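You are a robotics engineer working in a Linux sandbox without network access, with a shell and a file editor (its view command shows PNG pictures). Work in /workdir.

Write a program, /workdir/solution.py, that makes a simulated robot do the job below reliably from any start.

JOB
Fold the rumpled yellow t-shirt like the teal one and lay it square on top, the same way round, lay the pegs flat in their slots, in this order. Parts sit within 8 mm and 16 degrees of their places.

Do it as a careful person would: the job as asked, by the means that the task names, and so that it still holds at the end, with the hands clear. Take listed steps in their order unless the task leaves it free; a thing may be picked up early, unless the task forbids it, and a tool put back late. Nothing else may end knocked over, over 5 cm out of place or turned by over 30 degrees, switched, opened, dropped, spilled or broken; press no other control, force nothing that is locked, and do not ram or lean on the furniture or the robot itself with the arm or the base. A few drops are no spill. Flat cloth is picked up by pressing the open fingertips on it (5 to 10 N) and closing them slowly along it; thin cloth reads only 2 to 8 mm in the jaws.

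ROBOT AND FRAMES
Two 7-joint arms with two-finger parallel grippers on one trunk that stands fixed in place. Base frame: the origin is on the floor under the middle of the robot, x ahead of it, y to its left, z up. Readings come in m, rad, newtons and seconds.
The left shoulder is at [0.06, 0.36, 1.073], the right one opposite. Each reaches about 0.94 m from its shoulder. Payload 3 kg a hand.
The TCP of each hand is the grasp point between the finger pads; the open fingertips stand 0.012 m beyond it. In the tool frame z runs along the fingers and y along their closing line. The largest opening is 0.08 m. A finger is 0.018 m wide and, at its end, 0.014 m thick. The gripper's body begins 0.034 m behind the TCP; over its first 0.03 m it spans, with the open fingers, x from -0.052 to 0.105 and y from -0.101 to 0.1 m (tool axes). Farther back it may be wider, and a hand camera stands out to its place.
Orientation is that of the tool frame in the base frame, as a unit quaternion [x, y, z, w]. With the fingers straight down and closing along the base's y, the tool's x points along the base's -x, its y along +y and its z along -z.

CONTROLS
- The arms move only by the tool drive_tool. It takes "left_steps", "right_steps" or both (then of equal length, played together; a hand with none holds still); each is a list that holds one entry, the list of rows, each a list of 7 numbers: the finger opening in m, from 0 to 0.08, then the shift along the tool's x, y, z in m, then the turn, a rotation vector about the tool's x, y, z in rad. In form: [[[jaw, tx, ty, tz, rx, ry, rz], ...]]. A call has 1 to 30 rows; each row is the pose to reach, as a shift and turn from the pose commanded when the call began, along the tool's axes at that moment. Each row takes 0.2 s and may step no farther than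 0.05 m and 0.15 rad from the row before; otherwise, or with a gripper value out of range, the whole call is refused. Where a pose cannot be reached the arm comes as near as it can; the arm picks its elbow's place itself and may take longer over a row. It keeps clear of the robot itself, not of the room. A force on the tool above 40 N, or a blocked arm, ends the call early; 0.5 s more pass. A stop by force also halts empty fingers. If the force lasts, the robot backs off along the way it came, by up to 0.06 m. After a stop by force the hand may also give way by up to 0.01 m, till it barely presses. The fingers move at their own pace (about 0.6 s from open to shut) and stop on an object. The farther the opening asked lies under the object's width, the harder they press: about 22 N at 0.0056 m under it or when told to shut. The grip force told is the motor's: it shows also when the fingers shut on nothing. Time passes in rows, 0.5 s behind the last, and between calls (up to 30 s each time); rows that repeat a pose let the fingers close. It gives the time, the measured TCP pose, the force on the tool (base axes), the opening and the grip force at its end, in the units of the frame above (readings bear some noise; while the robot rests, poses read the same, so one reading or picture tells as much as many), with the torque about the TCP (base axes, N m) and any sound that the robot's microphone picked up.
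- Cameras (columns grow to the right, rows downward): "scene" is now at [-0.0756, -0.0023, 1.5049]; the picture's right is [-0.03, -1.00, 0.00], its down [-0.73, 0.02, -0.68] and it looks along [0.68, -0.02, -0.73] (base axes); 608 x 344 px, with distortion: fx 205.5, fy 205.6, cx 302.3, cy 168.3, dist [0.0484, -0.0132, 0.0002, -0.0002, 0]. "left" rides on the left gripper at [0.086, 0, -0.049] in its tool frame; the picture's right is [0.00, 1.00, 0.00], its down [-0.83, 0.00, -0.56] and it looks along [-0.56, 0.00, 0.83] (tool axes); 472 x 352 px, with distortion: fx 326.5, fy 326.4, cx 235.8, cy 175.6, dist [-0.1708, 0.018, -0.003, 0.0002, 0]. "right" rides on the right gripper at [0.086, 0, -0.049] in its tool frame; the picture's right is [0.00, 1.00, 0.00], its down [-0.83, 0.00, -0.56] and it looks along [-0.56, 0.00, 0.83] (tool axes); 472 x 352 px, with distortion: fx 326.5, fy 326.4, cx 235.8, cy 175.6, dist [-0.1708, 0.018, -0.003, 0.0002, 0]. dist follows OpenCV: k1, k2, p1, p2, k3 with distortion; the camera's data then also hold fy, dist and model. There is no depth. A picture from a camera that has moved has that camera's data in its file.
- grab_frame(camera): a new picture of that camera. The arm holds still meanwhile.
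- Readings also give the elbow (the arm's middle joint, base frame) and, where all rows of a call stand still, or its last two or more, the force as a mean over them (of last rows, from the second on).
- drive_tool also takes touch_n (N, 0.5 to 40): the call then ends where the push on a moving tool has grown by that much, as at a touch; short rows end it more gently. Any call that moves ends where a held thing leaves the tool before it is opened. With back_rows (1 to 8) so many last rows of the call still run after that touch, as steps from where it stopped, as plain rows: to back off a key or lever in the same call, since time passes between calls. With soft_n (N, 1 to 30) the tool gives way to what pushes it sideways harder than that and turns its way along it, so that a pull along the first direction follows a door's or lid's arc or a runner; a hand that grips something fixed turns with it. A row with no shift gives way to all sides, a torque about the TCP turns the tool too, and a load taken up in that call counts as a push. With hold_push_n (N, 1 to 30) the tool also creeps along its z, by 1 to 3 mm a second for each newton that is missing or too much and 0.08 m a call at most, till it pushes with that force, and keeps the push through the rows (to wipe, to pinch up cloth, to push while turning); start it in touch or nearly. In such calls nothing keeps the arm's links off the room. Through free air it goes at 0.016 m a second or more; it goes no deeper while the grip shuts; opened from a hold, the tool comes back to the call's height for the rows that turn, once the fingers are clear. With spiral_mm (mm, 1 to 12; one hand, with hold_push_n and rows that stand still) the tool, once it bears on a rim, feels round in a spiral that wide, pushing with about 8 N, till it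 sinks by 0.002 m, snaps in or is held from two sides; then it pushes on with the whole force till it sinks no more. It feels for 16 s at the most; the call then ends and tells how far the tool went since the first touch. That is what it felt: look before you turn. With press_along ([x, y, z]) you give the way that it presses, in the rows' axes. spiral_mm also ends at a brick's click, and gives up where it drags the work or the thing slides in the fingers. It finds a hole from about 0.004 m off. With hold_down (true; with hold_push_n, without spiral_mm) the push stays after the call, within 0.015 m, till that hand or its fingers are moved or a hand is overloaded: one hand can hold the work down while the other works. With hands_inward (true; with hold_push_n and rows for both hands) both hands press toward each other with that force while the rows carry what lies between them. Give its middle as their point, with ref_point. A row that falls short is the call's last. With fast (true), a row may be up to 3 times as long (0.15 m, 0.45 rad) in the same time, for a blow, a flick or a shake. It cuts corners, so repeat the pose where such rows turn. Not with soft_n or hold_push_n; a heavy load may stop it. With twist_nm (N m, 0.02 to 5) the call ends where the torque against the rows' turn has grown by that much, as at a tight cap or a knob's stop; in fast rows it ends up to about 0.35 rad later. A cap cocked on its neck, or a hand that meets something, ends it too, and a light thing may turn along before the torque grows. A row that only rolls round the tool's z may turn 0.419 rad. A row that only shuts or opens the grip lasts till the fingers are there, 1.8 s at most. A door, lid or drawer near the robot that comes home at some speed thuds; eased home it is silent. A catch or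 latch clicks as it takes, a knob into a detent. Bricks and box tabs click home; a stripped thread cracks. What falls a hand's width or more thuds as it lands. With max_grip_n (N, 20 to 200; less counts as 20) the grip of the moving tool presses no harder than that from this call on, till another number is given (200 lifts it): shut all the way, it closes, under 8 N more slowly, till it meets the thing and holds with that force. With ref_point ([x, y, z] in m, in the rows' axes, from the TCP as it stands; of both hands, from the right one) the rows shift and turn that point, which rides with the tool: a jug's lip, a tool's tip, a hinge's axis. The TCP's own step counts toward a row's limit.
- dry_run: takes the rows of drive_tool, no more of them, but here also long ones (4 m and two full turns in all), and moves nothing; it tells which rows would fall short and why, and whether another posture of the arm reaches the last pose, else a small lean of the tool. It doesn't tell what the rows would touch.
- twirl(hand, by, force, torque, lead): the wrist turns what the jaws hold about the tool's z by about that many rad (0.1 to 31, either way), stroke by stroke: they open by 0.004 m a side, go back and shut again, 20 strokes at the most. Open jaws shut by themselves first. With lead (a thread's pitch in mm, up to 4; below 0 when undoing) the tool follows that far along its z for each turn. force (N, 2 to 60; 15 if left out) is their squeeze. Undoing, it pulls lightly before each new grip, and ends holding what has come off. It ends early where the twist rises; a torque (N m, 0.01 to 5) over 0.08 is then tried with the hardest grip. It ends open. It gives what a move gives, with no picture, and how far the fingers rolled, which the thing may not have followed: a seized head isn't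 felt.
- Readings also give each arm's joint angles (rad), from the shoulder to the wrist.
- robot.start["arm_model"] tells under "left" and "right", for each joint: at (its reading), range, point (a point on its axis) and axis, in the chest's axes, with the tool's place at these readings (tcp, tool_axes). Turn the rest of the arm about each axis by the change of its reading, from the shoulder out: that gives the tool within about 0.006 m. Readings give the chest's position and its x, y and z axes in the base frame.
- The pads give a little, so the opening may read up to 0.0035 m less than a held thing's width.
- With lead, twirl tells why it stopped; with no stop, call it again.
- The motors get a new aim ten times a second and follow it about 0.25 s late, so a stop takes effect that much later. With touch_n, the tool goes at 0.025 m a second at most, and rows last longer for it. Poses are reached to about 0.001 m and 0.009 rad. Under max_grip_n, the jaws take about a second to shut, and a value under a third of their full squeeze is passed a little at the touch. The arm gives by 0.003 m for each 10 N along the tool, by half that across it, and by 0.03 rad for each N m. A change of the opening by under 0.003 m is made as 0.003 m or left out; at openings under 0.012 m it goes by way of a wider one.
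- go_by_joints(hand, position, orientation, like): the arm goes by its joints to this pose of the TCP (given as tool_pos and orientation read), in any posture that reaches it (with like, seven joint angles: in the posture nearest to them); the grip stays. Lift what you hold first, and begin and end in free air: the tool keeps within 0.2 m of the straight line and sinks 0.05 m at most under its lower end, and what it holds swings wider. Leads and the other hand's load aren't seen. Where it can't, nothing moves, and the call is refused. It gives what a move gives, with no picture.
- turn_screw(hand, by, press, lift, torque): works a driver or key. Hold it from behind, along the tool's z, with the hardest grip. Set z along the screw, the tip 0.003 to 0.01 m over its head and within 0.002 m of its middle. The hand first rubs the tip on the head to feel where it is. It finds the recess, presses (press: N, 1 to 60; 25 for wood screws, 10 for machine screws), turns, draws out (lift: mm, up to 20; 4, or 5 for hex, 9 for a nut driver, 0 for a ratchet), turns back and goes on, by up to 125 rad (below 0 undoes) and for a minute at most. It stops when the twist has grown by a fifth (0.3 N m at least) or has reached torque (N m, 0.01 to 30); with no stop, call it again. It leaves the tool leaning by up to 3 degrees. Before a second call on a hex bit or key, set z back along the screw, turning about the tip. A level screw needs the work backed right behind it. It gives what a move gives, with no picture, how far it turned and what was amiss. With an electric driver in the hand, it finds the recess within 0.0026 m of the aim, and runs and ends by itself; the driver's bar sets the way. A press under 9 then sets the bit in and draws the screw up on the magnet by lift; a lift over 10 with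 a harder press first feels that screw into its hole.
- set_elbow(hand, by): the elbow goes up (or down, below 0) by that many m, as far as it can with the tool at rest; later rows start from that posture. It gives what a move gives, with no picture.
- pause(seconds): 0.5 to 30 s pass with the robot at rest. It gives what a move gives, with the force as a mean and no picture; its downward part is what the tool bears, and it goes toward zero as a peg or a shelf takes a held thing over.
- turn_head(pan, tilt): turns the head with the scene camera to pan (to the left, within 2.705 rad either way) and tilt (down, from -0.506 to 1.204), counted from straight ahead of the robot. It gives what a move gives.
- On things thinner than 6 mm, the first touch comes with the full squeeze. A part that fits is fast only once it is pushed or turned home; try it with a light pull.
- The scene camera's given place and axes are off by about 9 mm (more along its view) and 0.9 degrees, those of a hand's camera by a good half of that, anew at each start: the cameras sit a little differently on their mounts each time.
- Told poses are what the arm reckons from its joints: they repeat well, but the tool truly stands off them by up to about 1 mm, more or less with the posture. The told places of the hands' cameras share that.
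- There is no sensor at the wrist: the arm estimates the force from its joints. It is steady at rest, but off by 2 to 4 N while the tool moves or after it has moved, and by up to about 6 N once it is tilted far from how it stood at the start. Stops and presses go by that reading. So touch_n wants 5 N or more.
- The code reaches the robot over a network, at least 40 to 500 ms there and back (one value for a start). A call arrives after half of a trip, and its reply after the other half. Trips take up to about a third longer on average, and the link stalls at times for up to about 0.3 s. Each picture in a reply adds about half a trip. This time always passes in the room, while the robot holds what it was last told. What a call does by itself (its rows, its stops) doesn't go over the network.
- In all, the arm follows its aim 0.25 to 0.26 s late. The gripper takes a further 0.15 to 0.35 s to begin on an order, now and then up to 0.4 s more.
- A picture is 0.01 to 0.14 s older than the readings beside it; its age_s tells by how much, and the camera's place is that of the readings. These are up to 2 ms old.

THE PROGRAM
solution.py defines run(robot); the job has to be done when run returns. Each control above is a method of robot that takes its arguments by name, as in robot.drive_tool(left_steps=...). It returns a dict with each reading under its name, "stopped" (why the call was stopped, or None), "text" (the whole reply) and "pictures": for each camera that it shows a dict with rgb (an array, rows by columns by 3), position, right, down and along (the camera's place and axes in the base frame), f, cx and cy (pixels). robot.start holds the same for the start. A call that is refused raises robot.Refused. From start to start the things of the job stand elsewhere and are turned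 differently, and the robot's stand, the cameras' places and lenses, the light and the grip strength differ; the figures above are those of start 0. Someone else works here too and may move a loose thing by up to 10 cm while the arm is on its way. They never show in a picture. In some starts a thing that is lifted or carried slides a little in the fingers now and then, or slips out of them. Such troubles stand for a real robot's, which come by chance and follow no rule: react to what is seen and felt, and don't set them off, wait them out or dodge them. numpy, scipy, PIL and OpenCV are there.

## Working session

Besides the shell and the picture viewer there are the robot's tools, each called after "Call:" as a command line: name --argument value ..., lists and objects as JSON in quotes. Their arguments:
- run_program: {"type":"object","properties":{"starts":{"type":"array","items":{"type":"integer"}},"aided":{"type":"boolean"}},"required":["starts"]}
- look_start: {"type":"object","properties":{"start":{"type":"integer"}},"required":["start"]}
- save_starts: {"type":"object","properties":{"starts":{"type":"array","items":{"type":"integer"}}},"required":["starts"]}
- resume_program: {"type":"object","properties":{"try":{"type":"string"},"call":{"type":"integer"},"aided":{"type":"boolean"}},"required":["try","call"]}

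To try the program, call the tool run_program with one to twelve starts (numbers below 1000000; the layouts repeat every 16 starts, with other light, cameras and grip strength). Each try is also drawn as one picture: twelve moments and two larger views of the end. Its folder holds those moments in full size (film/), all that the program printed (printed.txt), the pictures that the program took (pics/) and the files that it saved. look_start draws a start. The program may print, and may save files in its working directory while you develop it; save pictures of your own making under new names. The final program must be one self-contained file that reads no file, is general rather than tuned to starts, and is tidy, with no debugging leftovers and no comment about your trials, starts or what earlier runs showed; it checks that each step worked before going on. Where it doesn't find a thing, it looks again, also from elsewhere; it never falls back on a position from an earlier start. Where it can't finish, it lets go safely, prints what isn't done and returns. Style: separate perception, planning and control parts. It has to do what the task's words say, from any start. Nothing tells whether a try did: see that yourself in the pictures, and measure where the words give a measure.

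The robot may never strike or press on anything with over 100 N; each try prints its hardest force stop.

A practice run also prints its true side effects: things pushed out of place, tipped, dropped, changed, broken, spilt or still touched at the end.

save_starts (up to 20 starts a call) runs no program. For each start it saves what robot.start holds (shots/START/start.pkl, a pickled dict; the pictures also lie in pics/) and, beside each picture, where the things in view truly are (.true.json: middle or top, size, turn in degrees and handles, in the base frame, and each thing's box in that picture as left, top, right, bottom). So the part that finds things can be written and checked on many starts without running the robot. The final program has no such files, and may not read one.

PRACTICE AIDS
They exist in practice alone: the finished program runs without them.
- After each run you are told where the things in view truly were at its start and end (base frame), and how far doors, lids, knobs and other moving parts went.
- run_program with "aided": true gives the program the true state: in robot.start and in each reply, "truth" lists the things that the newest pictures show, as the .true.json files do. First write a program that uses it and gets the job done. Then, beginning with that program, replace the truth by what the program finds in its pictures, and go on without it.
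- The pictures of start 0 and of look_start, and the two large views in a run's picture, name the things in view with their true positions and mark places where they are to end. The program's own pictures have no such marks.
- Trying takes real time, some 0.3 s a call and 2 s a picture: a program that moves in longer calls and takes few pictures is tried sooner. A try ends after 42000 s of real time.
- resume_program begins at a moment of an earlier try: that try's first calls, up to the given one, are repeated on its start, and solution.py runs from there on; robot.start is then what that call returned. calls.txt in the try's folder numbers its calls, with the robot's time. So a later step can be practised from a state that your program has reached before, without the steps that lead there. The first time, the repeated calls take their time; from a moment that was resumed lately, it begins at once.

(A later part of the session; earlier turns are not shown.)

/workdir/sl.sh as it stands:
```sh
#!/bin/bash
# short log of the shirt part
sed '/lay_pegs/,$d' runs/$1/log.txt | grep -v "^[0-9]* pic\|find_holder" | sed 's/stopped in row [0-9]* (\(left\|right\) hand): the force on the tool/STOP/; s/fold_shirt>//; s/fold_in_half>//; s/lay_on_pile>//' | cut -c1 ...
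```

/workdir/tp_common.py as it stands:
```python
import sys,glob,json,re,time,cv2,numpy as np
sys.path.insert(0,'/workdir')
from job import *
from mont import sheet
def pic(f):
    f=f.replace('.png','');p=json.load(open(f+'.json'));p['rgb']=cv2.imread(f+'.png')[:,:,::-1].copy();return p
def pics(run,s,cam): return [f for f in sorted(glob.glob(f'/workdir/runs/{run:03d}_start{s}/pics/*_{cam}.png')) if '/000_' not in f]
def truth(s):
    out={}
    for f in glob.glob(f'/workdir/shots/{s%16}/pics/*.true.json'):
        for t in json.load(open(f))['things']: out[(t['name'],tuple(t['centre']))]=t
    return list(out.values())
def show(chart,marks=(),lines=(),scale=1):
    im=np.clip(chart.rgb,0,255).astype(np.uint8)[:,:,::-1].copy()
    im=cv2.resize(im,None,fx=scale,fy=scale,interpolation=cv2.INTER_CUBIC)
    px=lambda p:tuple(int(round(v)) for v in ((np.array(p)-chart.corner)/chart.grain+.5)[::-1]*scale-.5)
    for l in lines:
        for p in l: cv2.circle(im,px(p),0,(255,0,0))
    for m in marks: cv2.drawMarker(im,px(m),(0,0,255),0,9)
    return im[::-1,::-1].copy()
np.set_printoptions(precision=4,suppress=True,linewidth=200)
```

Call:
run_program --starts '[92,93,94,95,96,97,98,99,100,101,102,103]' --aided true

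```text
start 92: the program ran to its end; ended at 535 s after 259 calls; force stops 0; side effects: none; picture: runs/030_start92/film.png
truly, at the start (base frame, m): yellow t-shirt middle [0.821, -0.126, 0.772], its own corners (two of the hem, then the upper outer ends) [[0.742, -0.13, 0.741], [0.814, -0.122, 0.741], [0.87, -0.224, 0.741], [0.766, -0.049, 0.741]], the middle of its top edge [0.905, -0.148, 0.745], 21% lying open; peg holder middle [0.863, 0.295, 0.753], turned -90.0 degrees; red peg middle [0.746, 0.361, 0.754], turned -6.0 degrees; red peg middle [0.746, 0.295, 0.754], turned -176.0 degrees; red peg middle [0.746, 0.229, 0.754], turned 5.0 degrees; red peg middle [0.643, 0.335, 0.754], turned 169.0 degrees; red peg middle [0.643, 0.255, 0.754], turned -14.0 degrees
truly, at the end (base frame, m): yellow t-shirt middle [0.779, -0.494, 0.8], its own corners (two of the hem, then the upper outer ends) [[0.868, -0.461, 0.789], [0.855, -0.511, 0.789], [0.804, -0.456, 0.789], [0.798, -0.513, 0.804]], the middle of its top edge [0.9, -0.515, 0.789], 30% lying open; peg holder middle [0.862, 0.295, 0.753], turned -90.0 degrees; red peg middle [0.861, 0.364, 0.762], turned 1.0 degrees; red peg middle [0.862, 0.264, 0.762], turned -179.0 degrees; red peg middle [0.861, 0.227, 0.762], turned 1.0 degrees; red peg middle [0.861, 0.332, 0.762], turned -178.0 degrees; red peg middle [0.86, 0.295, 0.762], turned 1.0 degrees; cork mat middle [0.758, 0.295, 0.743], turned -90.0 degrees; folded teal t-shirt middle [0.789, -0.495, 0.777], turned -96.0 degrees; folded red t-shirt middle [0.787, -0.497, 0.756], turned -98.0 degrees; white laundry board middle [0.787, -0.492, 0.743], turned -97.0 degrees

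start 93: the program ran to its end; ended at 368 s after 194 calls; force stops 0; side effects: none; picture: runs/030_start93/film.png
truly, at the start (base frame, m): yellow t-shirt middle [0.821, -0.126, 0.772], its own corners (two of the hem, then the upper outer ends) [[0.742, -0.13, 0.741], [0.814, -0.122, 0.741], [0.87, -0.224, 0.741], [0.766, -0.049, 0.741]], the middle of its top edge [0.905, -0.148, 0.745], 21% lying open; peg holder middle [0.863, 0.295, 0.753], turned -90.0 degrees; red peg middle [0.746, 0.361, 0.754], turned -6.0 degrees; red peg middle [0.746, 0.295, 0.754], turned -176.0 degrees; red peg middle [0.746, 0.229, 0.754], turned 5.0 degrees; red peg middle [0.643, 0.335, 0.754], turned 169.0 degrees; red peg middle [0.643, 0.255, 0.754], turned -14.0 degrees
truly, at the end (base frame, m): yellow t-shirt middle [0.716, -0.489, 0.8], its own corners (two of the hem, then the upper outer ends) [[0.805, -0.467, 0.789], [0.784, -0.529, 0.798], [0.743, -0.462, 0.792], [0.739, -0.51, 0.794]], the middle of its top edge [0.835, -0.516, 0.789], 30% lying open; peg holder middle [0.861, 0.296, 0.753], turned -89.0 degrees; red peg middle [0.859, 0.367, 0.762], turned -1.0 degrees; red peg middle [0.86, 0.3, 0.762], turned -173.0 degrees; red peg middle [0.86, 0.228, 0.762], turned 2.0 degrees; red peg middle [0.859, 0.331, 0.762], turned 179.0 degrees; red peg middle [0.861, 0.264, 0.762], turned 0.0 degrees; cork mat middle [0.758, 0.295, 0.743], turned -90.0 degrees; folded teal t-shirt middle [0.725, -0.493, 0.777], turned -99.0 degrees; folded red t-shirt middle [0.724, -0.495, 0.756], turned -102.0 degrees; white laundry board middle [0.723, -0.489, 0.743], turned -100.0 degrees

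start 94: the program ran to its end; ended at 408 s after 209 calls; force stops 0; side effects: none; picture: runs/030_start94/film.png
truly, at the start (base frame, m): yellow t-shirt middle [0.821, -0.126, 0.772], its own corners (two of the hem, then the upper outer ends) [[0.742, -0.13, 0.741], [0.814, -0.122, 0.741], [0.87, -0.225, 0.741], [0.766, -0.049, 0.741]], the middle of its top edge [0.905, -0.149, 0.745], 21% lying open; peg holder middle [0.863, 0.295, 0.753], turned -90.0 degrees; red peg middle [0.746, 0.361, 0.754], turned -6.0 degrees; red peg middle [0.746, 0.295, 0.754], turned -176.0 degrees; red peg middle [0.746, 0.229, 0.754], turned 5.0 degrees; red peg middle [0.643, 0.335, 0.754], turned 169.0 degrees; red peg middle [0.643, 0.255, 0.754], turned -14.0 degrees; cork mat middle [0.758, 0.295, 0.743], turned -90.0 degrees
truly, at the end (base frame, m): yellow t-shirt middle [0.738, -0.447, 0.801], its own corners (two of the hem, then the upper outer ends) [[0.825, -0.418, 0.789], [0.805, -0.467, 0.793], [0.771, -0.411, 0.788], [0.748, -0.465, 0.799]], the middle of its top edge [0.858, -0.465, 0.789], 30% lying open; peg holder middle [0.861, 0.295, 0.753], turned -90.0 degrees; red peg middle [0.861, 0.299, 0.762], turned -4.0 degrees; red peg middle [0.86, 0.263, 0.762], turned -180.0 degrees; red peg middle [0.86, 0.226, 0.762], turned 1.0 degrees; red peg middle [0.86, 0.366, 0.762], turned -177.0 degrees; red peg middle [0.862, 0.33, 0.762], turned 0.0 degrees; cork mat middle [0.758, 0.295, 0.743], turned -90.0 degrees; folded teal t-shirt middle [0.748, -0.452, 0.777], turned -95.0 degrees; folded red t-shirt middle [0.746, -0.453, 0.756], turned -97.0 degrees; white laundry board middle [0.746, -0.448, 0.743], turned -96.0 degrees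; hall door lever middle [0.588, -0.834, 1.021], turned to -0.0 degrees (shut 0.0, open 40.0)
truly, parts that move: hall door lever turns from 0 (shut) to 40 (open) degrees: -0 at the start, -0 to -0 on the way, -0 at the end

start 95: the program ran to its end; ended at 332 s after 186 calls; force stops 0; side effects: none; picture: runs/030_start95/film.png
truly, at the start (base frame, m): yellow t-shirt middle [0.821, -0.126, 0.772], its own corners (two of the hem, then the upper outer ends) [[0.742, -0.13, 0.741], [0.814, -0.122, 0.741], [0.87, -0.225, 0.741], [0.766, -0.049, 0.741]], the middle of its top edge [0.905, -0.149, 0.745], 21% lying open; peg holder middle [0.863, 0.295, 0.753], turned -90.0 degrees; red peg middle [0.746, 0.361, 0.754], turned -6.0 degrees; red peg middle [0.746, 0.295, 0.754], turned -176.0 degrees; red peg middle [0.746, 0.229, 0.754], turned 5.0 degrees; red peg middle [0.643, 0.335, 0.754], turned 169.0 degrees; red peg middle [0.643, 0.255, 0.754], turned -14.0 degrees
truly, at the end (base frame, m): yellow t-shirt middle [0.727, -0.503, 0.802], its own corners (two of the hem, then the upper outer ends) [[0.816, -0.482, 0.789], [0.797, -0.545, 0.793], [0.768, -0.471, 0.789], [0.74, -0.513, 0.793]], the middle of its top edge [0.842, -0.543, 0.789], 29% lying open; peg holder middle [0.861, 0.295, 0.753], turned -89.0 degrees; red peg middle [0.858, 0.365, 0.762], turned 1.0 degrees; red peg middle [0.859, 0.299, 0.762], turned -173.0 degrees; red peg middle [0.861, 0.227, 0.762], turned 1.0 degrees; red peg middle [0.858, 0.331, 0.762], turned -178.0 degrees; red peg middle [0.86, 0.265, 0.762], turned -3.0 degrees; cork mat middle [0.758, 0.295, 0.743], turned -90.0 degrees; folded teal t-shirt middle [0.735, -0.507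, 0.777], turned -105.0 degrees; folded red t-shirt middle [0.733, -0.505, 0.756], turned -107.0 degrees; white laundry board middle [0.733, -0.503, 0.743], turned -106.0 degrees; hall door lever middle [0.588, -0.834, 1.021], turned to -0.0 degrees (shut 0.0, open 40.0)
truly, parts that move: hall door lever turns from 0 (shut) to 40 (open) degrees: -0 at the start, -0 to -0 on the way, -0 at the end

start 96: the program ran to its end; ended at 246 s after 173 calls; force stops 0; side effects: none; picture: runs/030_start96/film.png
truly, at the start (base frame, m): yellow t-shirt middle [0.821, -0.126, 0.772], its own corners (two of the hem, then the upper outer ends) [[0.742, -0.13, 0.741], [0.814, -0.122, 0.741], [0.87, -0.224, 0.741], [0.766, -0.049, 0.741]], the middle of its top edge [0.905, -0.148, 0.745], 21% lying open; peg holder middle [0.862, 0.3, 0.753], turned -92.0 degrees; red peg middle [0.747, 0.37, 0.754], turned -8.0 degrees; red peg middle [0.745, 0.304, 0.754], turned -178.0 degrees; red peg middle [0.742, 0.238, 0.754], turned 3.0 degrees; red peg middle [0.643, 0.348, 0.754], turned 167.0 degrees; red peg middle [0.64, 0.268, 0.754], turned -16.0 degrees
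truly, at the end (base frame, m): yellow t-shirt middle [0.679, -0.073, 0.757], its own corners (two of the hem, then the upper outer ends) [[0.831, -0.045, 0.741], [0.54, -0.035, 0.734], [0.529, -0.074, 0.665], [0.871, -0.052, 0.741]], the middle of its top edge [0.67, -0.075, 0.745], 29% lying open; peg holder middle [0.859, 0.301, 0.753], turned -91.0 degrees; red peg middle [0.86, 0.37, 0.762], turned -2.0 degrees; red peg middle [0.858, 0.266, 0.762], turned 176.0 degrees; red peg middle [0.857, 0.232, 0.762], turned -1.0 degrees; red peg middle [0.859, 0.339, 0.762], turned -176.0 degrees; red peg middle [0.858, 0.302, 0.762], turned -1.0 degrees; cork mat middle [0.757, 0.304, 0.743], turned -92.0 degrees; folded teal t-shirt middle [0.782, -0.5, 0.777], turned -91.0 degrees; folded red t-shirt middle [0.78, -0.499, 0.756], turned -94.0 degrees; white laundry board middle [0.779, -0.497, 0.743], turned -93.0 degrees; hall door lever middle [0.589, -0.834, 1.021], turned to -0.0 degrees (shut 0.0, open 40.0)
truly, parts that move: hall door lever turns from 0 (shut) to 40 (open) degrees: -0 at the start, -0 to -0 on the way, -0 at the end

start 97: the program ran to its end; ended at 323 s after 185 calls; force stops 0; side effects: none; picture: runs/030_start97/film.png
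truly, at the start (base frame, m): yellow t-shirt middle [0.821, -0.126, 0.772], its own corners (two of the hem, then the upper outer ends) [[0.742, -0.13, 0.741], [0.814, -0.122, 0.741], [0.87, -0.225, 0.741], [0.766, -0.049, 0.741]], the middle of its top edge [0.905, -0.149, 0.745], 21% lying open; peg holder middle [0.864, 0.285, 0.753], turned -90.0 degrees; red peg middle [0.748, 0.352, 0.754], turned -6.0 degrees; red peg middle [0.747, 0.286, 0.754], turned -176.0 degrees; red peg middle [0.747, 0.22, 0.754], turned 5.0 degrees; red peg middle [0.645, 0.327, 0.754], turned 169.0 degrees; red peg middle [0.644, 0.247, 0.754], turned -14.0 degrees
truly, at the end (base frame, m): yellow t-shirt middle [0.751, -0.458, 0.801], its own corners (two of the hem, then the upper outer ends) [[0.804, -0.401, 0.792], [0.824, -0.471, 0.795], [0.771, -0.42, 0.788], [0.781, -0.443, 0.793]], the middle of its top edge [0.867, -0.427, 0.79], 32% lying open; peg holder middle [0.861, 0.285, 0.753], turned -90.0 degrees; red peg middle [0.861, 0.353, 0.762], turned -1.0 degrees; red peg middle [0.859, 0.285, 0.762], turned 180.0 degrees; red peg middle [0.859, 0.217, 0.762], turned 0.0 degrees; red peg middle [0.86, 0.323, 0.762], turned -175.0 degrees; red peg middle [0.86, 0.255, 0.762], turned -7.0 degrees; cork mat middle [0.759, 0.286, 0.743], turned -90.0 degrees; folded teal t-shirt middle [0.757, -0.461, 0.777], turned -72.0 degrees; folded red t-shirt middle [0.755, -0.454, 0.756], turned -75.0 degrees; white laundry board middle [0.753, -0.459, 0.743], turned -73.0 degrees; hall door lever middle [0.588, -0.834, 1.021], turned to -0.0 degrees (shut 0.0, open 40.0)
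truly, parts that move: hall door lever turns from 0 (shut) to 40 (open) degrees: -0 at the start, -0 to -0 on the way, -0 at the end

start 98: the program ran to its end; ended at 383 s after 208 calls; force stops 0; side effects: none; picture: runs/030_start98/film.png
truly, at the start (base frame, m): yellow t-shirt middle [0.821, -0.126, 0.772], its own corners (two of the hem, then the upper outer ends) [[0.742, -0.13, 0.741], [0.814, -0.122, 0.741], [0.87, -0.225, 0.741], [0.766, -0.049, 0.741]], the middle of its top edge [0.905, -0.149, 0.745], 21% lying open; peg holder middle [0.863, 0.295, 0.753], turned -90.0 degrees; red peg middle [0.746, 0.361, 0.754], turned -6.0 degrees; red peg middle [0.746, 0.295, 0.754], turned -176.0 degrees; red peg middle [0.746, 0.229, 0.754], turned 5.0 degrees; red peg middle [0.643, 0.335, 0.754], turned 169.0 degrees; red peg middle [0.643, 0.255, 0.754], turned -14.0 degrees
truly, at the end (base frame, m): yellow t-shirt middle [0.713, -0.513, 0.8], its own corners (two of the hem, then the upper outer ends) [[0.794, -0.472, 0.789], [0.784, -0.54, 0.798], [0.742, -0.481, 0.788], [0.723, -0.522, 0.795]], the middle of its top edge [0.835, -0.518, 0.789], 30% lying open; peg holder middle [0.861, 0.295, 0.753], turned -90.0 degrees; red peg middle [0.861, 0.367, 0.762], turned -6.0 degrees; red peg middle [0.86, 0.333, 0.762], turned -176.0 degrees; red peg middle [0.86, 0.296, 0.762], turned 0.0 degrees; red peg middle [0.859, 0.261, 0.762], turned 179.0 degrees; red peg middle [0.859, 0.226, 0.762], turned -1.0 degrees; cork mat middle [0.758, 0.295, 0.743], turned -90.0 degrees; folded teal t-shirt middle [0.726, -0.515, 0.777], turned -91.0 degrees; folded red t-shirt middle [0.724, -0.513, 0.756], turned -93.0 degrees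; white laundry board middle [0.723, -0.511, 0.743], turned -92.0 degrees; hall door lever middle [0.588, -0.834, 1.021], turned to -0.0 degrees (shut 0.0, open 40.0)
truly, parts that move: hall door lever turns from 0 (shut) to 40 (open) degrees: -0 at the start, -0 to -0 on the way, -0 at the end

start 99: the program ran to its end; ended at 309 s after 185 calls; force stops 0; side effects: none; picture: runs/030_start99/film.png
truly, at the start (base frame, m): yellow t-shirt middle [0.821, -0.126, 0.772], its own corners (two of the hem, then the upper outer ends) [[0.742, -0.13, 0.741], [0.814, -0.122, 0.741], [0.87, -0.225, 0.741], [0.766, -0.049, 0.741]], the middle of its top edge [0.905, -0.149, 0.745], 21% lying open; peg holder middle [0.863, 0.295, 0.753], turned -90.0 degrees; red peg middle [0.746, 0.361, 0.754], turned -6.0 degrees; red peg middle [0.746, 0.295, 0.754], turned -176.0 degrees; red peg middle [0.746, 0.229, 0.754], turned 5.0 degrees; red peg middle [0.643, 0.335, 0.754], turned 169.0 degrees; red peg middle [0.643, 0.255, 0.754], turned -14.0 degrees; cork mat middle [0.758, 0.295, 0.743], turned -90.0 degrees; folded teal t-shirt middle [0.729, -0.426, 0.777], turned -88.0 degrees
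truly, at the end (base frame, m): yellow t-shirt middle [0.717, -0.429, 0.801], its own corners (two of the hem, then the upper outer ends) [[0.798, -0.38, 0.789], [0.797, -0.467, 0.8], [0.746, -0.398, 0.795], [0.732, -0.414, 0.795]], the middle of its top edge [0.838, -0.44, 0.789], 30% lying open; peg holder middle [0.863, 0.295, 0.753], turned -90.0 degrees; red peg middle [0.863, 0.364, 0.762], turned 1.0 degrees; red peg middle [0.862, 0.296, 0.762], turned 180.0 degrees; red peg middle [0.862, 0.227, 0.762], turned 1.0 degrees; red peg middle [0.861, 0.33, 0.762], turned 180.0 degrees; red peg middle [0.863, 0.265, 0.762], turned -5.0 degrees; cork mat middle [0.758, 0.295, 0.743], turned -90.0 degrees; folded teal t-shirt middle [0.726, -0.436, 0.777], turned -90.0 degrees; folded red t-shirt middle [0.724, -0.433, 0.756], turned -92.0 degrees; white laundry board middle [0.723, -0.432, 0.743], turned -91.0 degrees; hall door lever middle [0.588, -0.834, 1.021], turned to -0.0 degrees (shut 0.0, open 40.0)
truly, parts that move: hall door lever turns from 0 (shut) to 40 (open) degrees: -0 at the start, -0 to -0 on the way, -0 at the end

start 100: the program ran to its end; ended at 460 s after 208 calls; force stops 0; side effects: none; picture: runs/030_start100/film.png
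truly, at the start (base frame, m): yellow t-shirt middle [0.821, -0.126, 0.772], its own corners (two of the hem, then the upper outer ends) [[0.742, -0.13, 0.741], [0.814, -0.122, 0.741], [0.87, -0.224, 0.741], [0.766, -0.049, 0.741]], the middle of its top edge [0.905, -0.148, 0.745], 21% lying open; peg holder middle [0.863, 0.295, 0.753], turned -90.0 degrees; red peg middle [0.746, 0.361, 0.754], turned -6.0 degrees; red peg middle [0.746, 0.295, 0.754], turned -176.0 degrees; red peg middle [0.746, 0.229, 0.754], turned 5.0 degrees; red peg middle [0.643, 0.335, 0.754], turned 169.0 degrees; red peg middle [0.643, 0.255, 0.754], turned -14.0 degrees; cork mat middle [0.758, 0.295, 0.743], turned -90.0 degrees
truly, at the end (base frame, m): yellow t-shirt middle [0.752, -0.508, 0.801], its own corners (two of the hem, then the upper outer ends) [[0.817, -0.478, 0.789], [0.824, -0.526, 0.799], [0.784, -0.471, 0.788], [0.773, -0.531, 0.795]], the middle of its top edge [0.874, -0.512, 0.789], 31% lying open; peg holder middle [0.861, 0.295, 0.753], turned -91.0 degrees; red peg middle [0.861, 0.363, 0.762], turned -1.0 degrees; red peg middle [0.86, 0.265, 0.762], turned -177.0 degrees; red peg middle [0.859, 0.227, 0.762], turned 0.0 degrees; red peg middle [0.862, 0.333, 0.762], turned -175.0 degrees; red peg middle [0.86, 0.298, 0.762], turned -3.0 degrees; cork mat middle [0.758, 0.295, 0.743], turned -90.0 degrees; folded teal t-shirt middle [0.761, -0.509, 0.777], turned -88.0 degrees; folded red t-shirt middle [0.76, -0.506, 0.756], turned -91.0 degrees; white laundry board middle [0.759, -0.506, 0.743], turned -89.0 degrees; hall door lever middle [0.589, -0.834, 1.021], turned to -0.0 degrees (shut 0.0, open 40.0)
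truly, parts that move: hall door lever turns from 0 (shut) to 40 (open) degrees: -0 at the start, -0 to -0 on the way, -0 at the end

start 101: the program ran to its end; ended at 331 s after 185 calls; force stops 0; side effects: none; picture: runs/030_start101/film.png
truly, at the start (base frame, m): yellow t-shirt middle [0.821, -0.126, 0.772], its own corners (two of the hem, then the upper outer ends) [[0.742, -0.13, 0.741], [0.814, -0.122, 0.741], [0.87, -0.224, 0.741], [0.766, -0.049, 0.741]], the middle of its top edge [0.905, -0.148, 0.745], 21% lying open; peg holder middle [0.863, 0.29, 0.753], turned -90.0 degrees; red peg middle [0.746, 0.356, 0.754], turned -6.0 degrees; red peg middle [0.746, 0.29, 0.754], turned -176.0 degrees; red peg middle [0.746, 0.224, 0.754], turned 5.0 degrees; red peg middle [0.643, 0.33, 0.754], turned 169.0 degrees; red peg middle [0.643, 0.25, 0.754], turned -14.0 degrees; cork mat middle [0.758, 0.29, 0.743], turned -90.0 degrees
truly, at the end (base frame, m): yellow t-shirt middle [0.764, -0.439, 0.802], its own corners (two of the hem, then the upper outer ends) [[0.839, -0.398, 0.789], [0.844, -0.466, 0.798], [0.793, -0.402, 0.788], [0.793, -0.439, 0.793]], the middle of its top edge [0.885, -0.438, 0.789], 31% lying open; peg holder middle [0.861, 0.29, 0.753], turned -91.0 degrees; red peg middle [0.862, 0.358, 0.762], turned 0.0 degrees; red peg middle [0.86, 0.294, 0.762], turned -176.0 degrees; red peg middle [0.858, 0.221, 0.762], turned -1.0 degrees; red peg middle [0.863, 0.324, 0.762], turned 178.0 degrees; red peg middle [0.86, 0.258, 0.762], turned -3.0 degrees; cork mat middle [0.758, 0.29, 0.743], turned -90.0 degrees; folded teal t-shirt middle [0.773, -0.44, 0.777], turned -87.0 degrees; folded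 red t-shirt middle [0.772, -0.436, 0.756], turned -90.0 degrees; white laundry board middle [0.77, -0.437, 0.743], turned -88.0 degrees; hall door lever middle [0.589, -0.834, 1.021], turned to -0.0 degrees (shut 0.0, open 40.0)
truly, parts that move: hall door lever turns from 0 (shut) to 40 (open) degrees: -0 at the start, -0 to -0 on the way, -0 at the end

start 102: the program ran to its end; ended at 413 s after 209 calls; force stops 0; side effects: none; picture: runs/030_start102/film.png
truly, at the start (base frame, m): yellow t-shirt middle [0.821, -0.126, 0.772], its own corners (two of the hem, then the upper outer ends) [[0.742, -0.13, 0.741], [0.814, -0.122, 0.741], [0.87, -0.224, 0.741], [0.766, -0.049, 0.741]], the middle of its top edge [0.905, -0.148, 0.745], 21% lying open; peg holder middle [0.861, 0.264, 0.753], turned -92.0 degrees; red peg middle [0.746, 0.333, 0.754], turned -8.0 degrees; red peg middle [0.745, 0.267, 0.754], turned -178.0 degrees; red peg middle [0.743, 0.201, 0.754], turned 3.0 degrees; red peg middle [0.643, 0.31, 0.754], turned 167.0 degrees; red peg middle [0.64, 0.23, 0.754], turned -16.0 degrees
truly, at the end (base frame, m): yellow t-shirt middle [0.72, -0.475, 0.8], its own corners (two of the hem, then the upper outer ends) [[0.778, -0.439, 0.791], [0.798, -0.506, 0.801], [0.744, -0.438, 0.788], [0.75, -0.493, 0.793]], the middle of its top edge [0.844, -0.464, 0.789], 32% lying open; peg holder middle [0.859, 0.265, 0.753], turned -91.0 degrees; red peg middle [0.858, 0.266, 0.762], turned -1.0 degrees; red peg middle [0.857, 0.232, 0.762], turned 178.0 degrees; red peg middle [0.856, 0.197, 0.762], turned -1.0 degrees; red peg middle [0.859, 0.337, 0.762], turned -176.0 degrees; red peg middle [0.859, 0.3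, 0.762], turned -1.0 degrees; cork mat middle [0.757, 0.267, 0.743], turned -92.0 degrees; folded teal t-shirt middle [0.732, -0.472, 0.777], turned -81.0 degrees; folded red t-shirt middle [0.732, -0.463, 0.756], turned -84.0 degrees; white laundry board middle [0.729, -0.469, 0.743], turned -83.0 degrees; hall door lever middle [0.589, -0.834, 1.021], turned to -0.0 degrees (shut 0.0, open 40.0)
truly, parts that move: hall door lever turns from 0 (shut) to 40 (open) degrees: -0 at the start, -0 to -0 on the way, -0 at the end

start 103: the program ran to its end; ended at 406 s after 185 calls; force stops 0; side effects: none; picture: runs/030_start103/film.png
truly, at the start (base frame, m): yellow t-shirt middle [0.821, -0.126, 0.772], its own corners (two of the hem, then the upper outer ends) [[0.742, -0.13, 0.741], [0.814, -0.122, 0.741], [0.87, -0.224, 0.741], [0.766, -0.049, 0.741]], the middle of its top edge [0.905, -0.148, 0.745], 21% lying open; peg holder middle [0.863, 0.295, 0.753], turned -90.0 degrees; red peg middle [0.746, 0.361, 0.754], turned -6.0 degrees; red peg middle [0.746, 0.295, 0.754], turned -176.0 degrees; red peg middle [0.746, 0.229, 0.754], turned 5.0 degrees; red peg middle [0.643, 0.335, 0.754], turned 169.0 degrees; red peg middle [0.643, 0.255, 0.754], turned -14.0 degrees
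truly, at the end (base frame, m): yellow t-shirt middle [0.754, -0.447, 0.801], its own corners (two of the hem, then the upper outer ends) [[0.831, -0.411, 0.789], [0.831, -0.459, 0.789], [0.784, -0.408, 0.788], [0.773, -0.462, 0.802]], the middle of its top edge [0.874, -0.445, 0.789], 30% lying open; peg holder middle [0.862, 0.294, 0.753], turned -91.0 degrees; red peg middle [0.863, 0.367, 0.762], turned -6.0 degrees; red peg middle [0.861, 0.296, 0.762], turned 180.0 degrees; red peg middle [0.86, 0.226, 0.762], turned -2.0 degrees; red peg middle [0.861, 0.329, 0.762], turned 178.0 degrees; red peg middle [0.86, 0.261, 0.762], turned 0.0 degrees; cork mat middle [0.758, 0.295, 0.743], turned -90.0 degrees; folded teal t-shirt middle [0.762, -0.45, 0.777], turned -84.0 degrees; folded red t-shirt middle [0.762, -0.443, 0.756], turned -87.0 degrees; white laundry board middle [0.758, -0.446, 0.743], turned -85.0 degrees
```

```bash
cd /workdir; python3 tp_tuck.py 030; for s in 92 93 94 95 96 97 98 99 100 101 102 103; do echo "$s: $(grep -E 'TROUBLE|Not done|Traceback|END' runs/030_start$s/log.txt | tr '\n' ';' | cut -c1-400) nudges $(grep -c 'nudge_peg>feel' runs/030_start$s/log.txt)"; done
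```

```text
030_start100 hem 0.555 -1 D [335 339 331 318 309] print 223 sl 0024 0030 |  l41r35 l38r32 = find_half_fold (('[0.671 | gap 10
030_start101 hem 0.569 -2 D [337 328 313 314 319] print 236 sl 0025 0024 |  l37r33 l34r30 = find_half_fold (('[0.672 | gap 10
030_start102 hem 0.568 -1 D [344 335 321 319 323] print 233 sl 0027 0027 |  l47r44 l43r41 = find_half_fold (('[0.668 | gap 10
030_start103 hem 0.572 0 D [335 336 319 319 325] print 237 sl 0023 0027 |  l38r42 l38r38 = find_half_fold (('[0.666 | gap 10
030_start92 hem 0.563 -3 D [335 329 217 312 321] print 232 sl 0029 0027 |  l44r43 l41r41 = find_half_fold (('[0.669 | gap 10
030_start93 hem 0.566 -2 D [333 328 312 315 315] print 233 sl 0026 0023 |  l49r32 l43r32 = find_half_fold (('[0.667 | gap 10
030_start94 hem 0.548 -3 D [339 334 212 316 316] print 227 sl 0025 0022 |  l37r37 l35r35 = find_half_fold (('[0.671 | gap 10
030_start95 hem 0.564 -2 D [339 330 217 318 323] print 233 sl 0029 0024 |  l42r42 l37r40 = find_half_fold (('[0.671 | gap 10
030_start96 hem 0.565 -2 D [331 328 314 320 319] print 231 sl 0023 0023 |  l43r39 l39r39 TROUBLE a move was stopped | gap 13
030_start97 hem 0.565 -2 D [347 342 218 332 332] print 235 sl 0029 0022 |  l40r32 l36r32 = find_half_fold (('[0.669 | gap 10
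030_start98 hem 0.567 -2 D [336 331 317 319 319] print 233 sl 0027 0026 |  l37r43 l36r41 = find_half_fold (('[0.671 | gap 10
030_start99 hem 0.573 -1 D [339 336 319 311 314] print 232 sl 0027 0021 |  l38r34 l36r34 = find_half_fold (('[0.670 | gap 10
92:   TROUBLE the fingers met something beside a peg;  TROUBLE the fingers met something beside a peg;END 0.3858; nudges 2
93:   TROUBLE a peg was missed;END 0.3818; nudges 0
94: END 0.385; nudges 3
95: END 0.3819; nudges 0
96:   TROUBLE a move was stopped (stopped in row 1 (left hand): the arm was blocked (arm near the other arm); the commanded pose is now the measured one);  TROUBLE cannot see the sleeves;  TROUBLE cannot see the sleeves;Not done: folding the shirt: cannot see the sleeves.;END 0.377; nudges 1
97: END 0.3729; nudges 0
98:   TROUBLE a move was stopped (stopped in row 1 (left hand): the held thing left the tool; the commanded pose is now the measured one);END 0.3899; nudges 1
99: END 0.3831; nudges 0
100: END 0.3899; nudges 2
101: END 0.3789; nudges 0
102: END 0.379; nudges 3
103: END 0.3811; nudges 0
```

```bash
cd /workdir; ./sl.sh 030_start96 170 | head -90
```

```text
VAR (0.02, -0.008, 0)
1 t2 calibrate 8r  |l [0.680 0.270 1.020] o0.0800 f-1 e0.34 |r [0.619 -0.450 1.080] o0.0800 f1 e-0.38
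2 t3 calibrate>search 3r  |l [0.680 0.270 1.020] o0.0800 f-2 e0.34
4 t5 calibrate 3r  |l [0.662 0.304 1.017] o0.0800 f-3 e0.35
6 t8 calibrate 9r  |l [0.701 0.312 0.821] o0.0800 f-2 e0.38
8 t12 calibrate 15r  |l [0.702 0.296 0.820] o0.0800 f-0 e0.27
10 t14 calibrate 9r  |l [0.598 0.072 0.972] o0.0800 f1 e0.25
  = find_mount [-0.002 -0.001 -0.003 0.002 -0.007 0.004]
12 t18 spread_shirt>search 11r  |l [0.630 -0.040 1.039] o0.0800 f1 e0.21
  = find_sleeves ['[0.749 -0.028] -61.9', '[0.873 -0.248] 80.0']
14 t21 spread_shirt 8r  |l [0.704 -0.020 0.914] o0.0355 f0 e0.21 |r [0.814 -0.246 0.914] o0.0351 f-0 e-0.32
15 t22 spread_shirt 3r  |l [0.704 -0.020 0.914] o0.0355 f0 e0.21
  = corner_is_there True
17 t23 spread_shirt 3r  |r [0.814 -0.247 0.914] o0.0351 f-0 e-0.32
  = corner_is_there True
19 t25 take_cloth>pinch 3r  |l [0.753 -0.040 0.815] o0.0355 f-0 e0.19 |r [0.865 -0.227 0.814] o0.0351 f-1 e-0.31
20 t26 take_cloth>pinch 3r  |l [0.753 -0.040 0.758] o0.0355 f1 e0.19 |r [0.865 -0.228 0.758] o0.0351 f1 e-0.31
21 t28 take_cloth>pinch 3r  |l [0.756 -0.042 0.756] o0.0023 f7 e0.19 |r [0.868 -0.227 0.756] o0.0023 f7 e-0.31
22 t34 spread_shirt>carry 23r  |l [0.626 0.154 0.881] o0.0023 f-1 e0.28 |r [0.628 -0.276 0.882] o0.0023 f-0 e-0.34
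23 t37 spread_shirt>carry 6r  |l [0.870 0.152 0.798] o0.0023 f-0 e0.25 |r [0.871 -0.270 0.800] o0.0023 f1 e-0.32
24 t38 spread_shirt>grip 1r  |l [0.870 0.152 0.798] o0.0394 f-0 e0.25 |r [0.871 -0.271 0.800] o0.0402 f1 e-0.32
25 t41 spread_shirt 12r  |l [0.541 -0.020 1.119] o0.0796 f-2 e0.25 |r [0.599 -0.380 0.999] o0.0402 f-0 e-0.36
26 t42 spread_shirt>search 3r  |l [0.539 -0.021 1.120] o0.0796 f-2 e0.25
  = find_hem ('[0.565 -0.049] -1.9', [[0.575, 0.107, 0.748], [0.568, -0.207, 0.753]])
28 t46 take_cloth>pinch 12r  |l [0.776 0.084 0.815] o0.0394 f-0 e0.20 |r [0.768 -0.195 0.814] o0.0402 f-0 e-0.32
29 t47 take_cloth>pinch 3r  |l [0.776 0.084 0.758] o0.0394 f-1 e0.20 |r [0.767 -0.197 0.758] o0.0402 f0 e-0.32
30 t54 take_cloth>pinch 3r  |l [0.778 0.083 0.754] o0.0043 f8 e0.20 |r [0.768 -0.196 0.754] o0.0039 f7 e-0.31
31 t61 halve_shirt>carry 23r  |l [0.806 -0.070 1.032] o0.0039 f2 e0.22 |r [0.530 -0.069 1.036] o0.0039 f0 e-0.31
32 t62 halve_shirt>carry 14r stopped in row 1 (left hand): the arm was blocked (arm near the other arm); the  |l [0.806 -0.070 1.032] o0.0039 f1 e0.22 |r [0.530 -0.069 1.
  TROUBLE a move was stopped (stopped in row 1 (left hand): the arm was blocked (arm near the other arm); the commanded pose is now the measured one)
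33 t64 let_go 8r  |l [0.806 -0.069 0.838] o0.0039 f-1 e0.21 |r [0.530 -0.069 0.842] o0.0039 f-0 e-0.28
34 t65 let_go>grip 1r  |l [0.806 -0.069 0.838] o0.0300 f-0 e0.21 |r [0.530 -0.069 0.842] o0.0300 f-0 e-0.28
35 t67 let_go 3r  |l [0.805 -0.070 0.960] o0.0300 f1 e0.22 |r [0.531 -0.069 0.960] o0.0300 f0 e-0.30
36 t69 let_go>grip 1r  |l [0.806 -0.070 0.960] o0.0796 f0 e0.22 |r [0.530 -0.069 0.960] o0.0800 f0 e-0.30
37 t72 let_go>rest joints  |r [0.620 -0.450 1.080] o0.0800 f0 e-0.39
38 t74 let_go>rest joints  |l [0.680 0.270 1.021] o0.0796 f-2 e0.33
39 t76 fold_in_half 10r  |l [0.541 -0.021 1.119] o0.0796 f-3 e0.27
  = find_hem (None, [[0.831, -0.045, 0.741], [0.54, -0.035, 0.734]])
41 t78 spread_shirt>search 5r  |l [0.629 -0.039 1.040] o0.0796 f-1 e0.23
  = find_sleeves None
43 t80 spread_shirt>search 5r  |l [0.600 0.019 1.120] o0.0796 f-2 e0.27
  = find_sleeves None
  TROUBLE cannot see the sleeves
45 t82 let_go 1r  |l [0.600 0.019 1.120] o0.0796 f-2 e0.27 |r [0.620 -0.450 1.080] o0.0800 f1 e-0.39
46 t82 let_go>grip 1r  |l [0.600 0.019 1.120] o0.0796 f-2 e0.27 |r [0.620 -0.450 1.080] o0.0800 f1 e-0.39
47 t84 let_go>rest joints  |l [0.680 0.271 1.020] o0.0796 f-1 e0.33
48 t85 let_go>rest joints  |r [0.620 -0.450 1.080] o0.0800 f1 e-0.39
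49 t87 fold_in_half 10r  |l [0.540 -0.020 1.120] o0.0796 f-0 e0.27
  = find_hem (None, [[0.831, -0.045, 0.741], [0.54, -0.035, 0.734]])
51 t89 spread_shirt>search 5r  |l [0.630 -0.040 1.040] o0.0796 f-1 e0.23
  = find_sleeves None
53 t91 spread_shirt>search 5r  |l [0.600 0.020 1.120] o0.0796 f-3 e0.27
  = find_sleeves None
  TROUBLE cannot see the sleeves
Not done: folding the shirt: cannot see the sleeves.
55 t92 let_go 1r  |l [0.600 0.020 1.120] o0.0796 f-3 e0.27 |r [0.620 -0.450 1.080] o0.0800 f1 e-0.39
56 t93 let_go>grip 1r  |l [0.600 0.020 1.120] o0.0796 f-4 e0.27 |r [0.620 -0.450 1.080] o0.0800 f1 e-0.39
57 t95 let_go>rest joints  |l [0.680 0.271 1.020] o0.0796 f-1 e0.34
58 t95 let_go>rest joints  |r [0.620 -0.450 1.080] o0.0800 f1 e-0.39
59 t97 crowd>search 3r  |l [0.680 0.270 1.020] o0.0796 f-1 e0.34
  = survey_pegs ([0, 1, 2, 3, 4], [], ['[0.746 0.369] -7.6', '[0.642 0.347] -13.0', '[0.744 0.303] 1.6', '[0.638 0.267] -16.1', '[0.741 0.237] 3.8'])
61 t99 crowd 7r  |l [0.740 0.206 0.789] o0.0000 f0 e0.30
62 t101 crowd>feel 5r  |l [0.740 0.205 0.768] o0.0000 f-0 e0.30
63 t104 crowd 8r  |l [0.742 0.267 0.768] o0.0000 f-1 e0.33
64 t105 crowd 2r  |l [0.742 0.267 0.816] o0.0000 f-1 e0.33
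CROWDED
```

```bash
cd /workdir; grep -h "halve_shirt>carry" runs/030_start*/log.txt runs/029_start8[4-8]/log.txt runs/027_start*/log.txt | cut -c1-150 | awk '{$1="";$2="";print}' | sed 's/halve_shirt>carry//' | paste - - | cut -c1-230; cat kin.py | head -60; sed -n 28,36p runs/030_start96/calls.txt | cut -c1-300; grep -l "near the other" runs/*/log.txt
```

```text
   23r |l [0.808 -0.069 1.035] o0.0038 f-1 e0.23 |r [0.530 -0.071 1.037] o0.0032 f-1 e-0.31	   14r |l [0.806 0.150 0.775] o0.0038 f0 e0.32 |r [0.529 0.150 0.775] o0.0032 f0 e-0.13
   23r |l [0.807 -0.069 1.034] o0.0034 f-1 e0.23 |r [0.530 -0.070 1.036] o0.0030 f2 e-0.31	   14r |l [0.808 0.150 0.775] o0.0034 f1 e0.33 |r [0.529 0.151 0.776] o0.0030 f1 e-0.14
   23r |l [0.806 -0.069 1.035] o0.0043 f-0 e0.23 |r [0.531 -0.068 1.036] o0.0041 f-1 e-0.31	   14r |l [0.807 0.148 0.774] o0.0043 f-0 e0.33 |r [0.529 0.151 0.776] o0.0041 f-1 e-0.13
   23r |l [0.806 -0.070 1.033] o0.0038 f-1 e0.23 |r [0.530 -0.071 1.036] o0.0038 f-0 e-0.31	   14r |l [0.805 0.148 0.774] o0.0038 f1 e0.33 |r [0.530 0.151 0.775] o0.0038 f0 e-0.12
   23r |l [0.806 -0.068 1.035] o0.0041 f1 e0.23 |r [0.530 -0.070 1.037] o0.0041 f-0 e-0.31	   14r |l [0.807 0.148 0.774] o0.0041 f1 e0.32 |r [0.529 0.150 0.775] o0.0041 f1 e-0.15
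   23r |l [0.808 -0.069 1.036] o0.0043 f0 e0.23 |r [0.529 -0.069 1.036] o0.0032 f0 e-0.31	   14r |l [0.804 0.149 0.775] o0.0043 f-1 e0.32 |r [0.531 0.151 0.776] o0.0032 f2 e-0.14
   23r |l [0.806 -0.070 1.037] o0.0035 f3 e0.23 |r [0.529 -0.071 1.036] o0.0035 f-0 e-0.31	   14r |l [0.808 0.150 0.776] o0.0035 f3 e0.33 |r [0.531 0.149 0.774] o0.0035 f1 e-0.14
   23r |l [0.806 -0.068 1.036] o0.0037 f-0 e0.23 |r [0.531 -0.070 1.038] o0.0040 f1 e-0.31	   14r |l [0.808 0.148 0.775] o0.0037 f1 e0.32 |r [0.529 0.150 0.775] o0.0040 f-1 e-0.14
   23r |l [0.806 -0.070 1.032] o0.0039 f2 e0.22 |r [0.530 -0.069 1.036] o0.0039 f0 e-0.31	   14r stopped in row 1 (left hand): the arm was blocked (arm near the other arm); the |l [0.806 -0.070 1.032] o0.0039 f1 e0.22
   23r |l [0.808 -0.070 1.033] o0.0036 f-1 e0.23 |r [0.531 -0.070 1.037] o0.0032 f1 e-0.31	   14r |l [0.807 0.150 0.774] o0.0036 f1 e0.32 |r [0.528 0.150 0.775] o0.0032 f1 e-0.14
   23r |l [0.807 -0.070 1.035] o0.0036 f0 e0.23 |r [0.530 -0.070 1.036] o0.0041 f-4 e-0.31	   14r |l [0.807 0.149 0.775] o0.0036 f2 e0.32 |r [0.530 0.150 0.773] o0.0041 f-2 e-0.15
   23r |l [0.806 -0.068 1.036] o0.0036 f-1 e0.23 |r [0.531 -0.069 1.037] o0.0034 f-1 e-0.31	   14r |l [0.806 0.151 0.775] o0.0036 f0 e0.33 |r [0.531 0.151 0.775] o0.0034 f1 e-0.14
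   23r |l [0.807 -0.070 1.034] o0.0035 f1 e0.23 |r [0.529 -0.070 1.035] o0.0042 f1 e-0.31	   14r |l [0.807 0.150 0.775] o0.0035 f-1 e0.32 |r [0.529 0.149 0.774] o0.0042 f2 e-0.14
   23r |l [0.808 -0.069 1.034] o0.0039 f-0 e0.23 |r [0.530 -0.070 1.036] o0.0024 f-1 e-0.31	   14r |l [0.808 0.149 0.776] o0.0039 f-1 e0.33 |r [0.530 0.150 0.774] o0.0024 f1 e-0.14
   23r |l [0.807 -0.070 1.033] o0.0037 f0 e0.23 |r [0.529 -0.069 1.036] o0.0036 f1 e-0.31	   14r |l [0.808 0.150 0.775] o0.0037 f2 e0.32 |r [0.531 0.151 0.775] o0.0036 f2 e-0.14
   23r |l [0.807 -0.069 1.034] o0.0039 f-0 e0.23 |r [0.532 -0.069 1.039] o0.0014 f2 e-0.31	   14r |l [0.806 0.150 0.774] o0.0039 f-0 e0.32 |r [0.530 0.149 0.775] o0.0014 f3 e-0.13
   23r |l [0.806 -0.071 1.034] o0.0037 f-0 e0.23 |r [0.531 -0.069 1.036] o0.0034 f0 e-0.31	   14r |l [0.808 0.149 0.775] o0.0037 f0 e0.32 |r [0.528 0.150 0.775] o0.0034 f1 e-0.14
   23r |l [0.807 -0.069 1.034] o0.0039 f-1 e0.23 |r [0.530 -0.069 1.036] o0.0023 f-1 e-0.31	   14r |l [0.804 0.150 0.775] o0.0039 f0 e0.33 |r [0.529 0.150 0.776] o0.0023 f-2 e-0.13
   23r |l [0.807 -0.068 1.034] o0.0043 f-0 e0.22 |r [0.529 -0.070 1.036] o0.0035 f-1 e-0.31	   14r |l [0.809 0.148 0.776] o0.0043 f1 e0.32 |r [0.528 0.150 0.774] o0.0035 f-2 e-0.14
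   23r |l [0.807 -0.069 1.035] o0.0037 f-2 e0.23 |r [0.530 -0.071 1.037] o0.0025 f-0 e-0.31	   14r |l [0.807 0.149 0.774] o0.0037 f-1 e0.32 |r [0.529 0.150 0.775] o0.0025 f-1 e-0.14
   23r |l [0.806 -0.070 1.035] o0.0041 f1 e0.23 |r [0.531 -0.071 1.038] o0.0032 f-1 e-0.31	   14r |l [0.807 0.150 0.775] o0.0041 f-2 e0.33 |r [0.530 0.150 0.774] o0.0032 f1 e-0.14
   23r |l [0.808 -0.070 1.035] o0.0017 f1 e0.23 |r [0.531 -0.069 1.036] o0.0035 f-3 e-0.31	   14r |l [0.805 0.149 0.776] o0.0017 f0 e0.32 |r [0.529 0.150 0.774] o0.0035 f-1 e-0.14
   23r |l [0.808 -0.069 1.035] o0.0034 f-0 e0.23 |r [0.528 -0.071 1.036] o0.0034 f-1 e-0.31	   14r |l [0.807 0.149 0.775] o0.0034 f-0 e0.33 |r [0.530 0.149 0.775] o0.0034 f1 e-0.14
   23r |l [0.808 -0.069 1.035] o0.0034 f0 e0.23 |r [0.528 -0.071 1.036] o0.0022 f-0 e-0.31	   14r |l [0.805 0.149 0.775] o0.0034 f0 e0.32 |r [0.530 0.148 0.774] o0.0022 f-0 e-0.14
   23r |l [0.808 -0.070 1.034] o0.0036 f1 e0.23 |r [0.531 -0.070 1.037] o0.0042 f-0 e-0.31	   14r |l [0.806 0.150 0.776] o0.0036 f2 e0.33 |r [0.529 0.149 0.774] o0.0042 f1 e-0.14
   23r |l [0.805 -0.069 1.033] o0.0038 f0 e0.23 |r [0.529 -0.071 1.036] o0.0034 f-1 e-0.31	   14r |l [0.808 0.150 0.776] o0.0038 f-0 e0.32 |r [0.529 0.150 0.776] o0.0034 f-1 e-0.14
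   23r |l [0.808 -0.068 1.034] o0.0034 f1 e0.23 |r [0.529 -0.069 1.036] o0.0023 f-0 e-0.31	   14r |l [0.808 0.150 0.775] o0.0034 f0 e0.32 |r [0.530 0.148 0.774] o0.0023 f3 e-0.13
   23r |l [0.807 -0.069 1.036] o0.0034 f-1 e0.23 |r [0.530 -0.071 1.034] o0.0037 f-2 e-0.31	   14r |l [0.808 0.150 0.776] o0.0034 f-1 e0.33 |r [0.530 0.150 0.774] o0.0037 f-1 e-0.13
   23r |l [0.807 -0.070 1.036] o0.0036 f1 e0.23 |r [0.529 -0.071 1.036] o0.0036 f-1 e-0.31	   14r |l [0.806 0.150 0.776] o0.0036 f2 e0.32 |r [0.531 0.150 0.775] o0.0035 f1 e-0.14
import numpy as np, pickle
from scipy.spatial.transform import Rotation as Rot
DOWN = np.diag([-1.0, 1.0, -1.0])
def tool_rot(yaw=0.0, lean=0.0, lean_dir=0.0):
    a = np.radians(lean_dir)
    axis = np.array([np.sin(a), -np.cos(a), 0.0])
    return Rot.from_rotvec(axis*np.radians(lean)).as_matrix() @ Rot.from_euler('z', yaw, degrees=True).as_matrix() @ DOWN
def rod(a,t):
    K=np.array([[0,-a[2],a[1]],[a[2],0,-a[0]],[-a[1],a[0],0]])
    return np.eye(3)+np.sin(t)*K+(1-np.cos(t))*K@K
class Kin:
    def __init__(s,m,chest):
        s.at=np.array(m['at']);s.rng=np.array(m['range']);s.pt=np.array(m['point'])+chest
        s.ax=np.array(m['axis']);s.ax/=np.linalg.norm(s.ax,axis=1)[:,None]
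        s.tcp=np.array(m['tcp'])+chest;s.R=Rot.from_matrix(np.array(m['tool_axes']).T).as_matrix()
    def fk(s,q):
        R=np.eye(3);t=np.zeros(3);P=[];A=[]
        for i in range(7):
            P.append(R@s.pt[i]+t);A.append(R@s.ax[i])
            r=rod(s.ax[i],q[i]-s.at[i])
            t=t+R@(s.pt[i]-r@s.pt[i]);R=R@r
        return R@s.tcp+t,R@s.R,np.array(P),np.array(A)
    def ik(s,p,R,q0=None,it=80):
        q=np.array(s.at if q0 is None else q0,float)
        for _ in range(it):
            x,Rx,P,A=s.fk(q)
            e=np.r_[p-x,0.3*Rot.from_matrix(R@Rx.T).as_rotvec()]
            if np.linalg.norm(e)<2e-4:break
            J=np.r_[np.cross(A,x-P).T,0.3*A.T]
            free=np.ones(7)
            for _ in range(2):
                Jf=J*free
                dq=Jf.T@np.linalg.solve(Jf@Jf.T+1e-4*np.eye(6),e)
                free[((q<=s.rng[:,0]+.051)&(dq<0))|((q>=s.rng[:,1]-.051)&(dq>0))]=0
            dq*=min(1,0.3/np.abs(dq).max())
            q=np.clip(q+dq,s.rng[:,0]+.05,s.rng[:,1]-.05)
        return q,np.linalg.norm(e)
def load():
    d=pickle.load(open('/workdir/shots/0/start.pkl','rb'))
    return {h:Kin(d['arm_model'][h],np.array(d['chest position'])) for h in('left','right')}
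if __name__=='__main__':
    K=load()
    for lean in [0,15,30,45]:
        print('lean',lean)
        for y in [0.36,0.2,0.1,0,-0.1,-0.2,-0.36,-0.5]:
            k=K['right'];q=k.ik(np.array([.55,y,.9]),tool_rot())[0];best=0
            for x in np.arange(.4,1.0,.01):
                ld=np.degrees(np.arctan2(y+.36,x-.06))
                q,e=k.ik(np.array([x,y,.752]),tool_rot(0,lean,ld),q)
                if e<1e-3:best=x
            print(y,round(best,2),end=' | ')
        print()
28 46.1 s drive_tool
29 47.4 s drive_tool
30 54.3 s drive_tool
31 60.8 s drive_tool
32 61.5 s drive_tool
33 63.9 s drive_tool
34 65.1 s drive_tool
35 67.1 s drive_tool
36 69.4 s drive_tool
runs/014_start0/log.txt
runs/014_start1/log.txt
runs/014_start11/log.txt
runs/014_start2/log.txt
runs/014_start3/log.txt
runs/014_start6/log.txt
runs/014_start9/log.txt
runs/015_start10/log.txt
runs/015_start5/log.txt
runs/016_start0/log.txt
runs/016_start1/log.txt
runs/016_start2/log.txt
runs/016_start3/log.txt
runs/018_start0/log.txt
runs/018_start8/log.txt
runs/030_start96/log.txt
```

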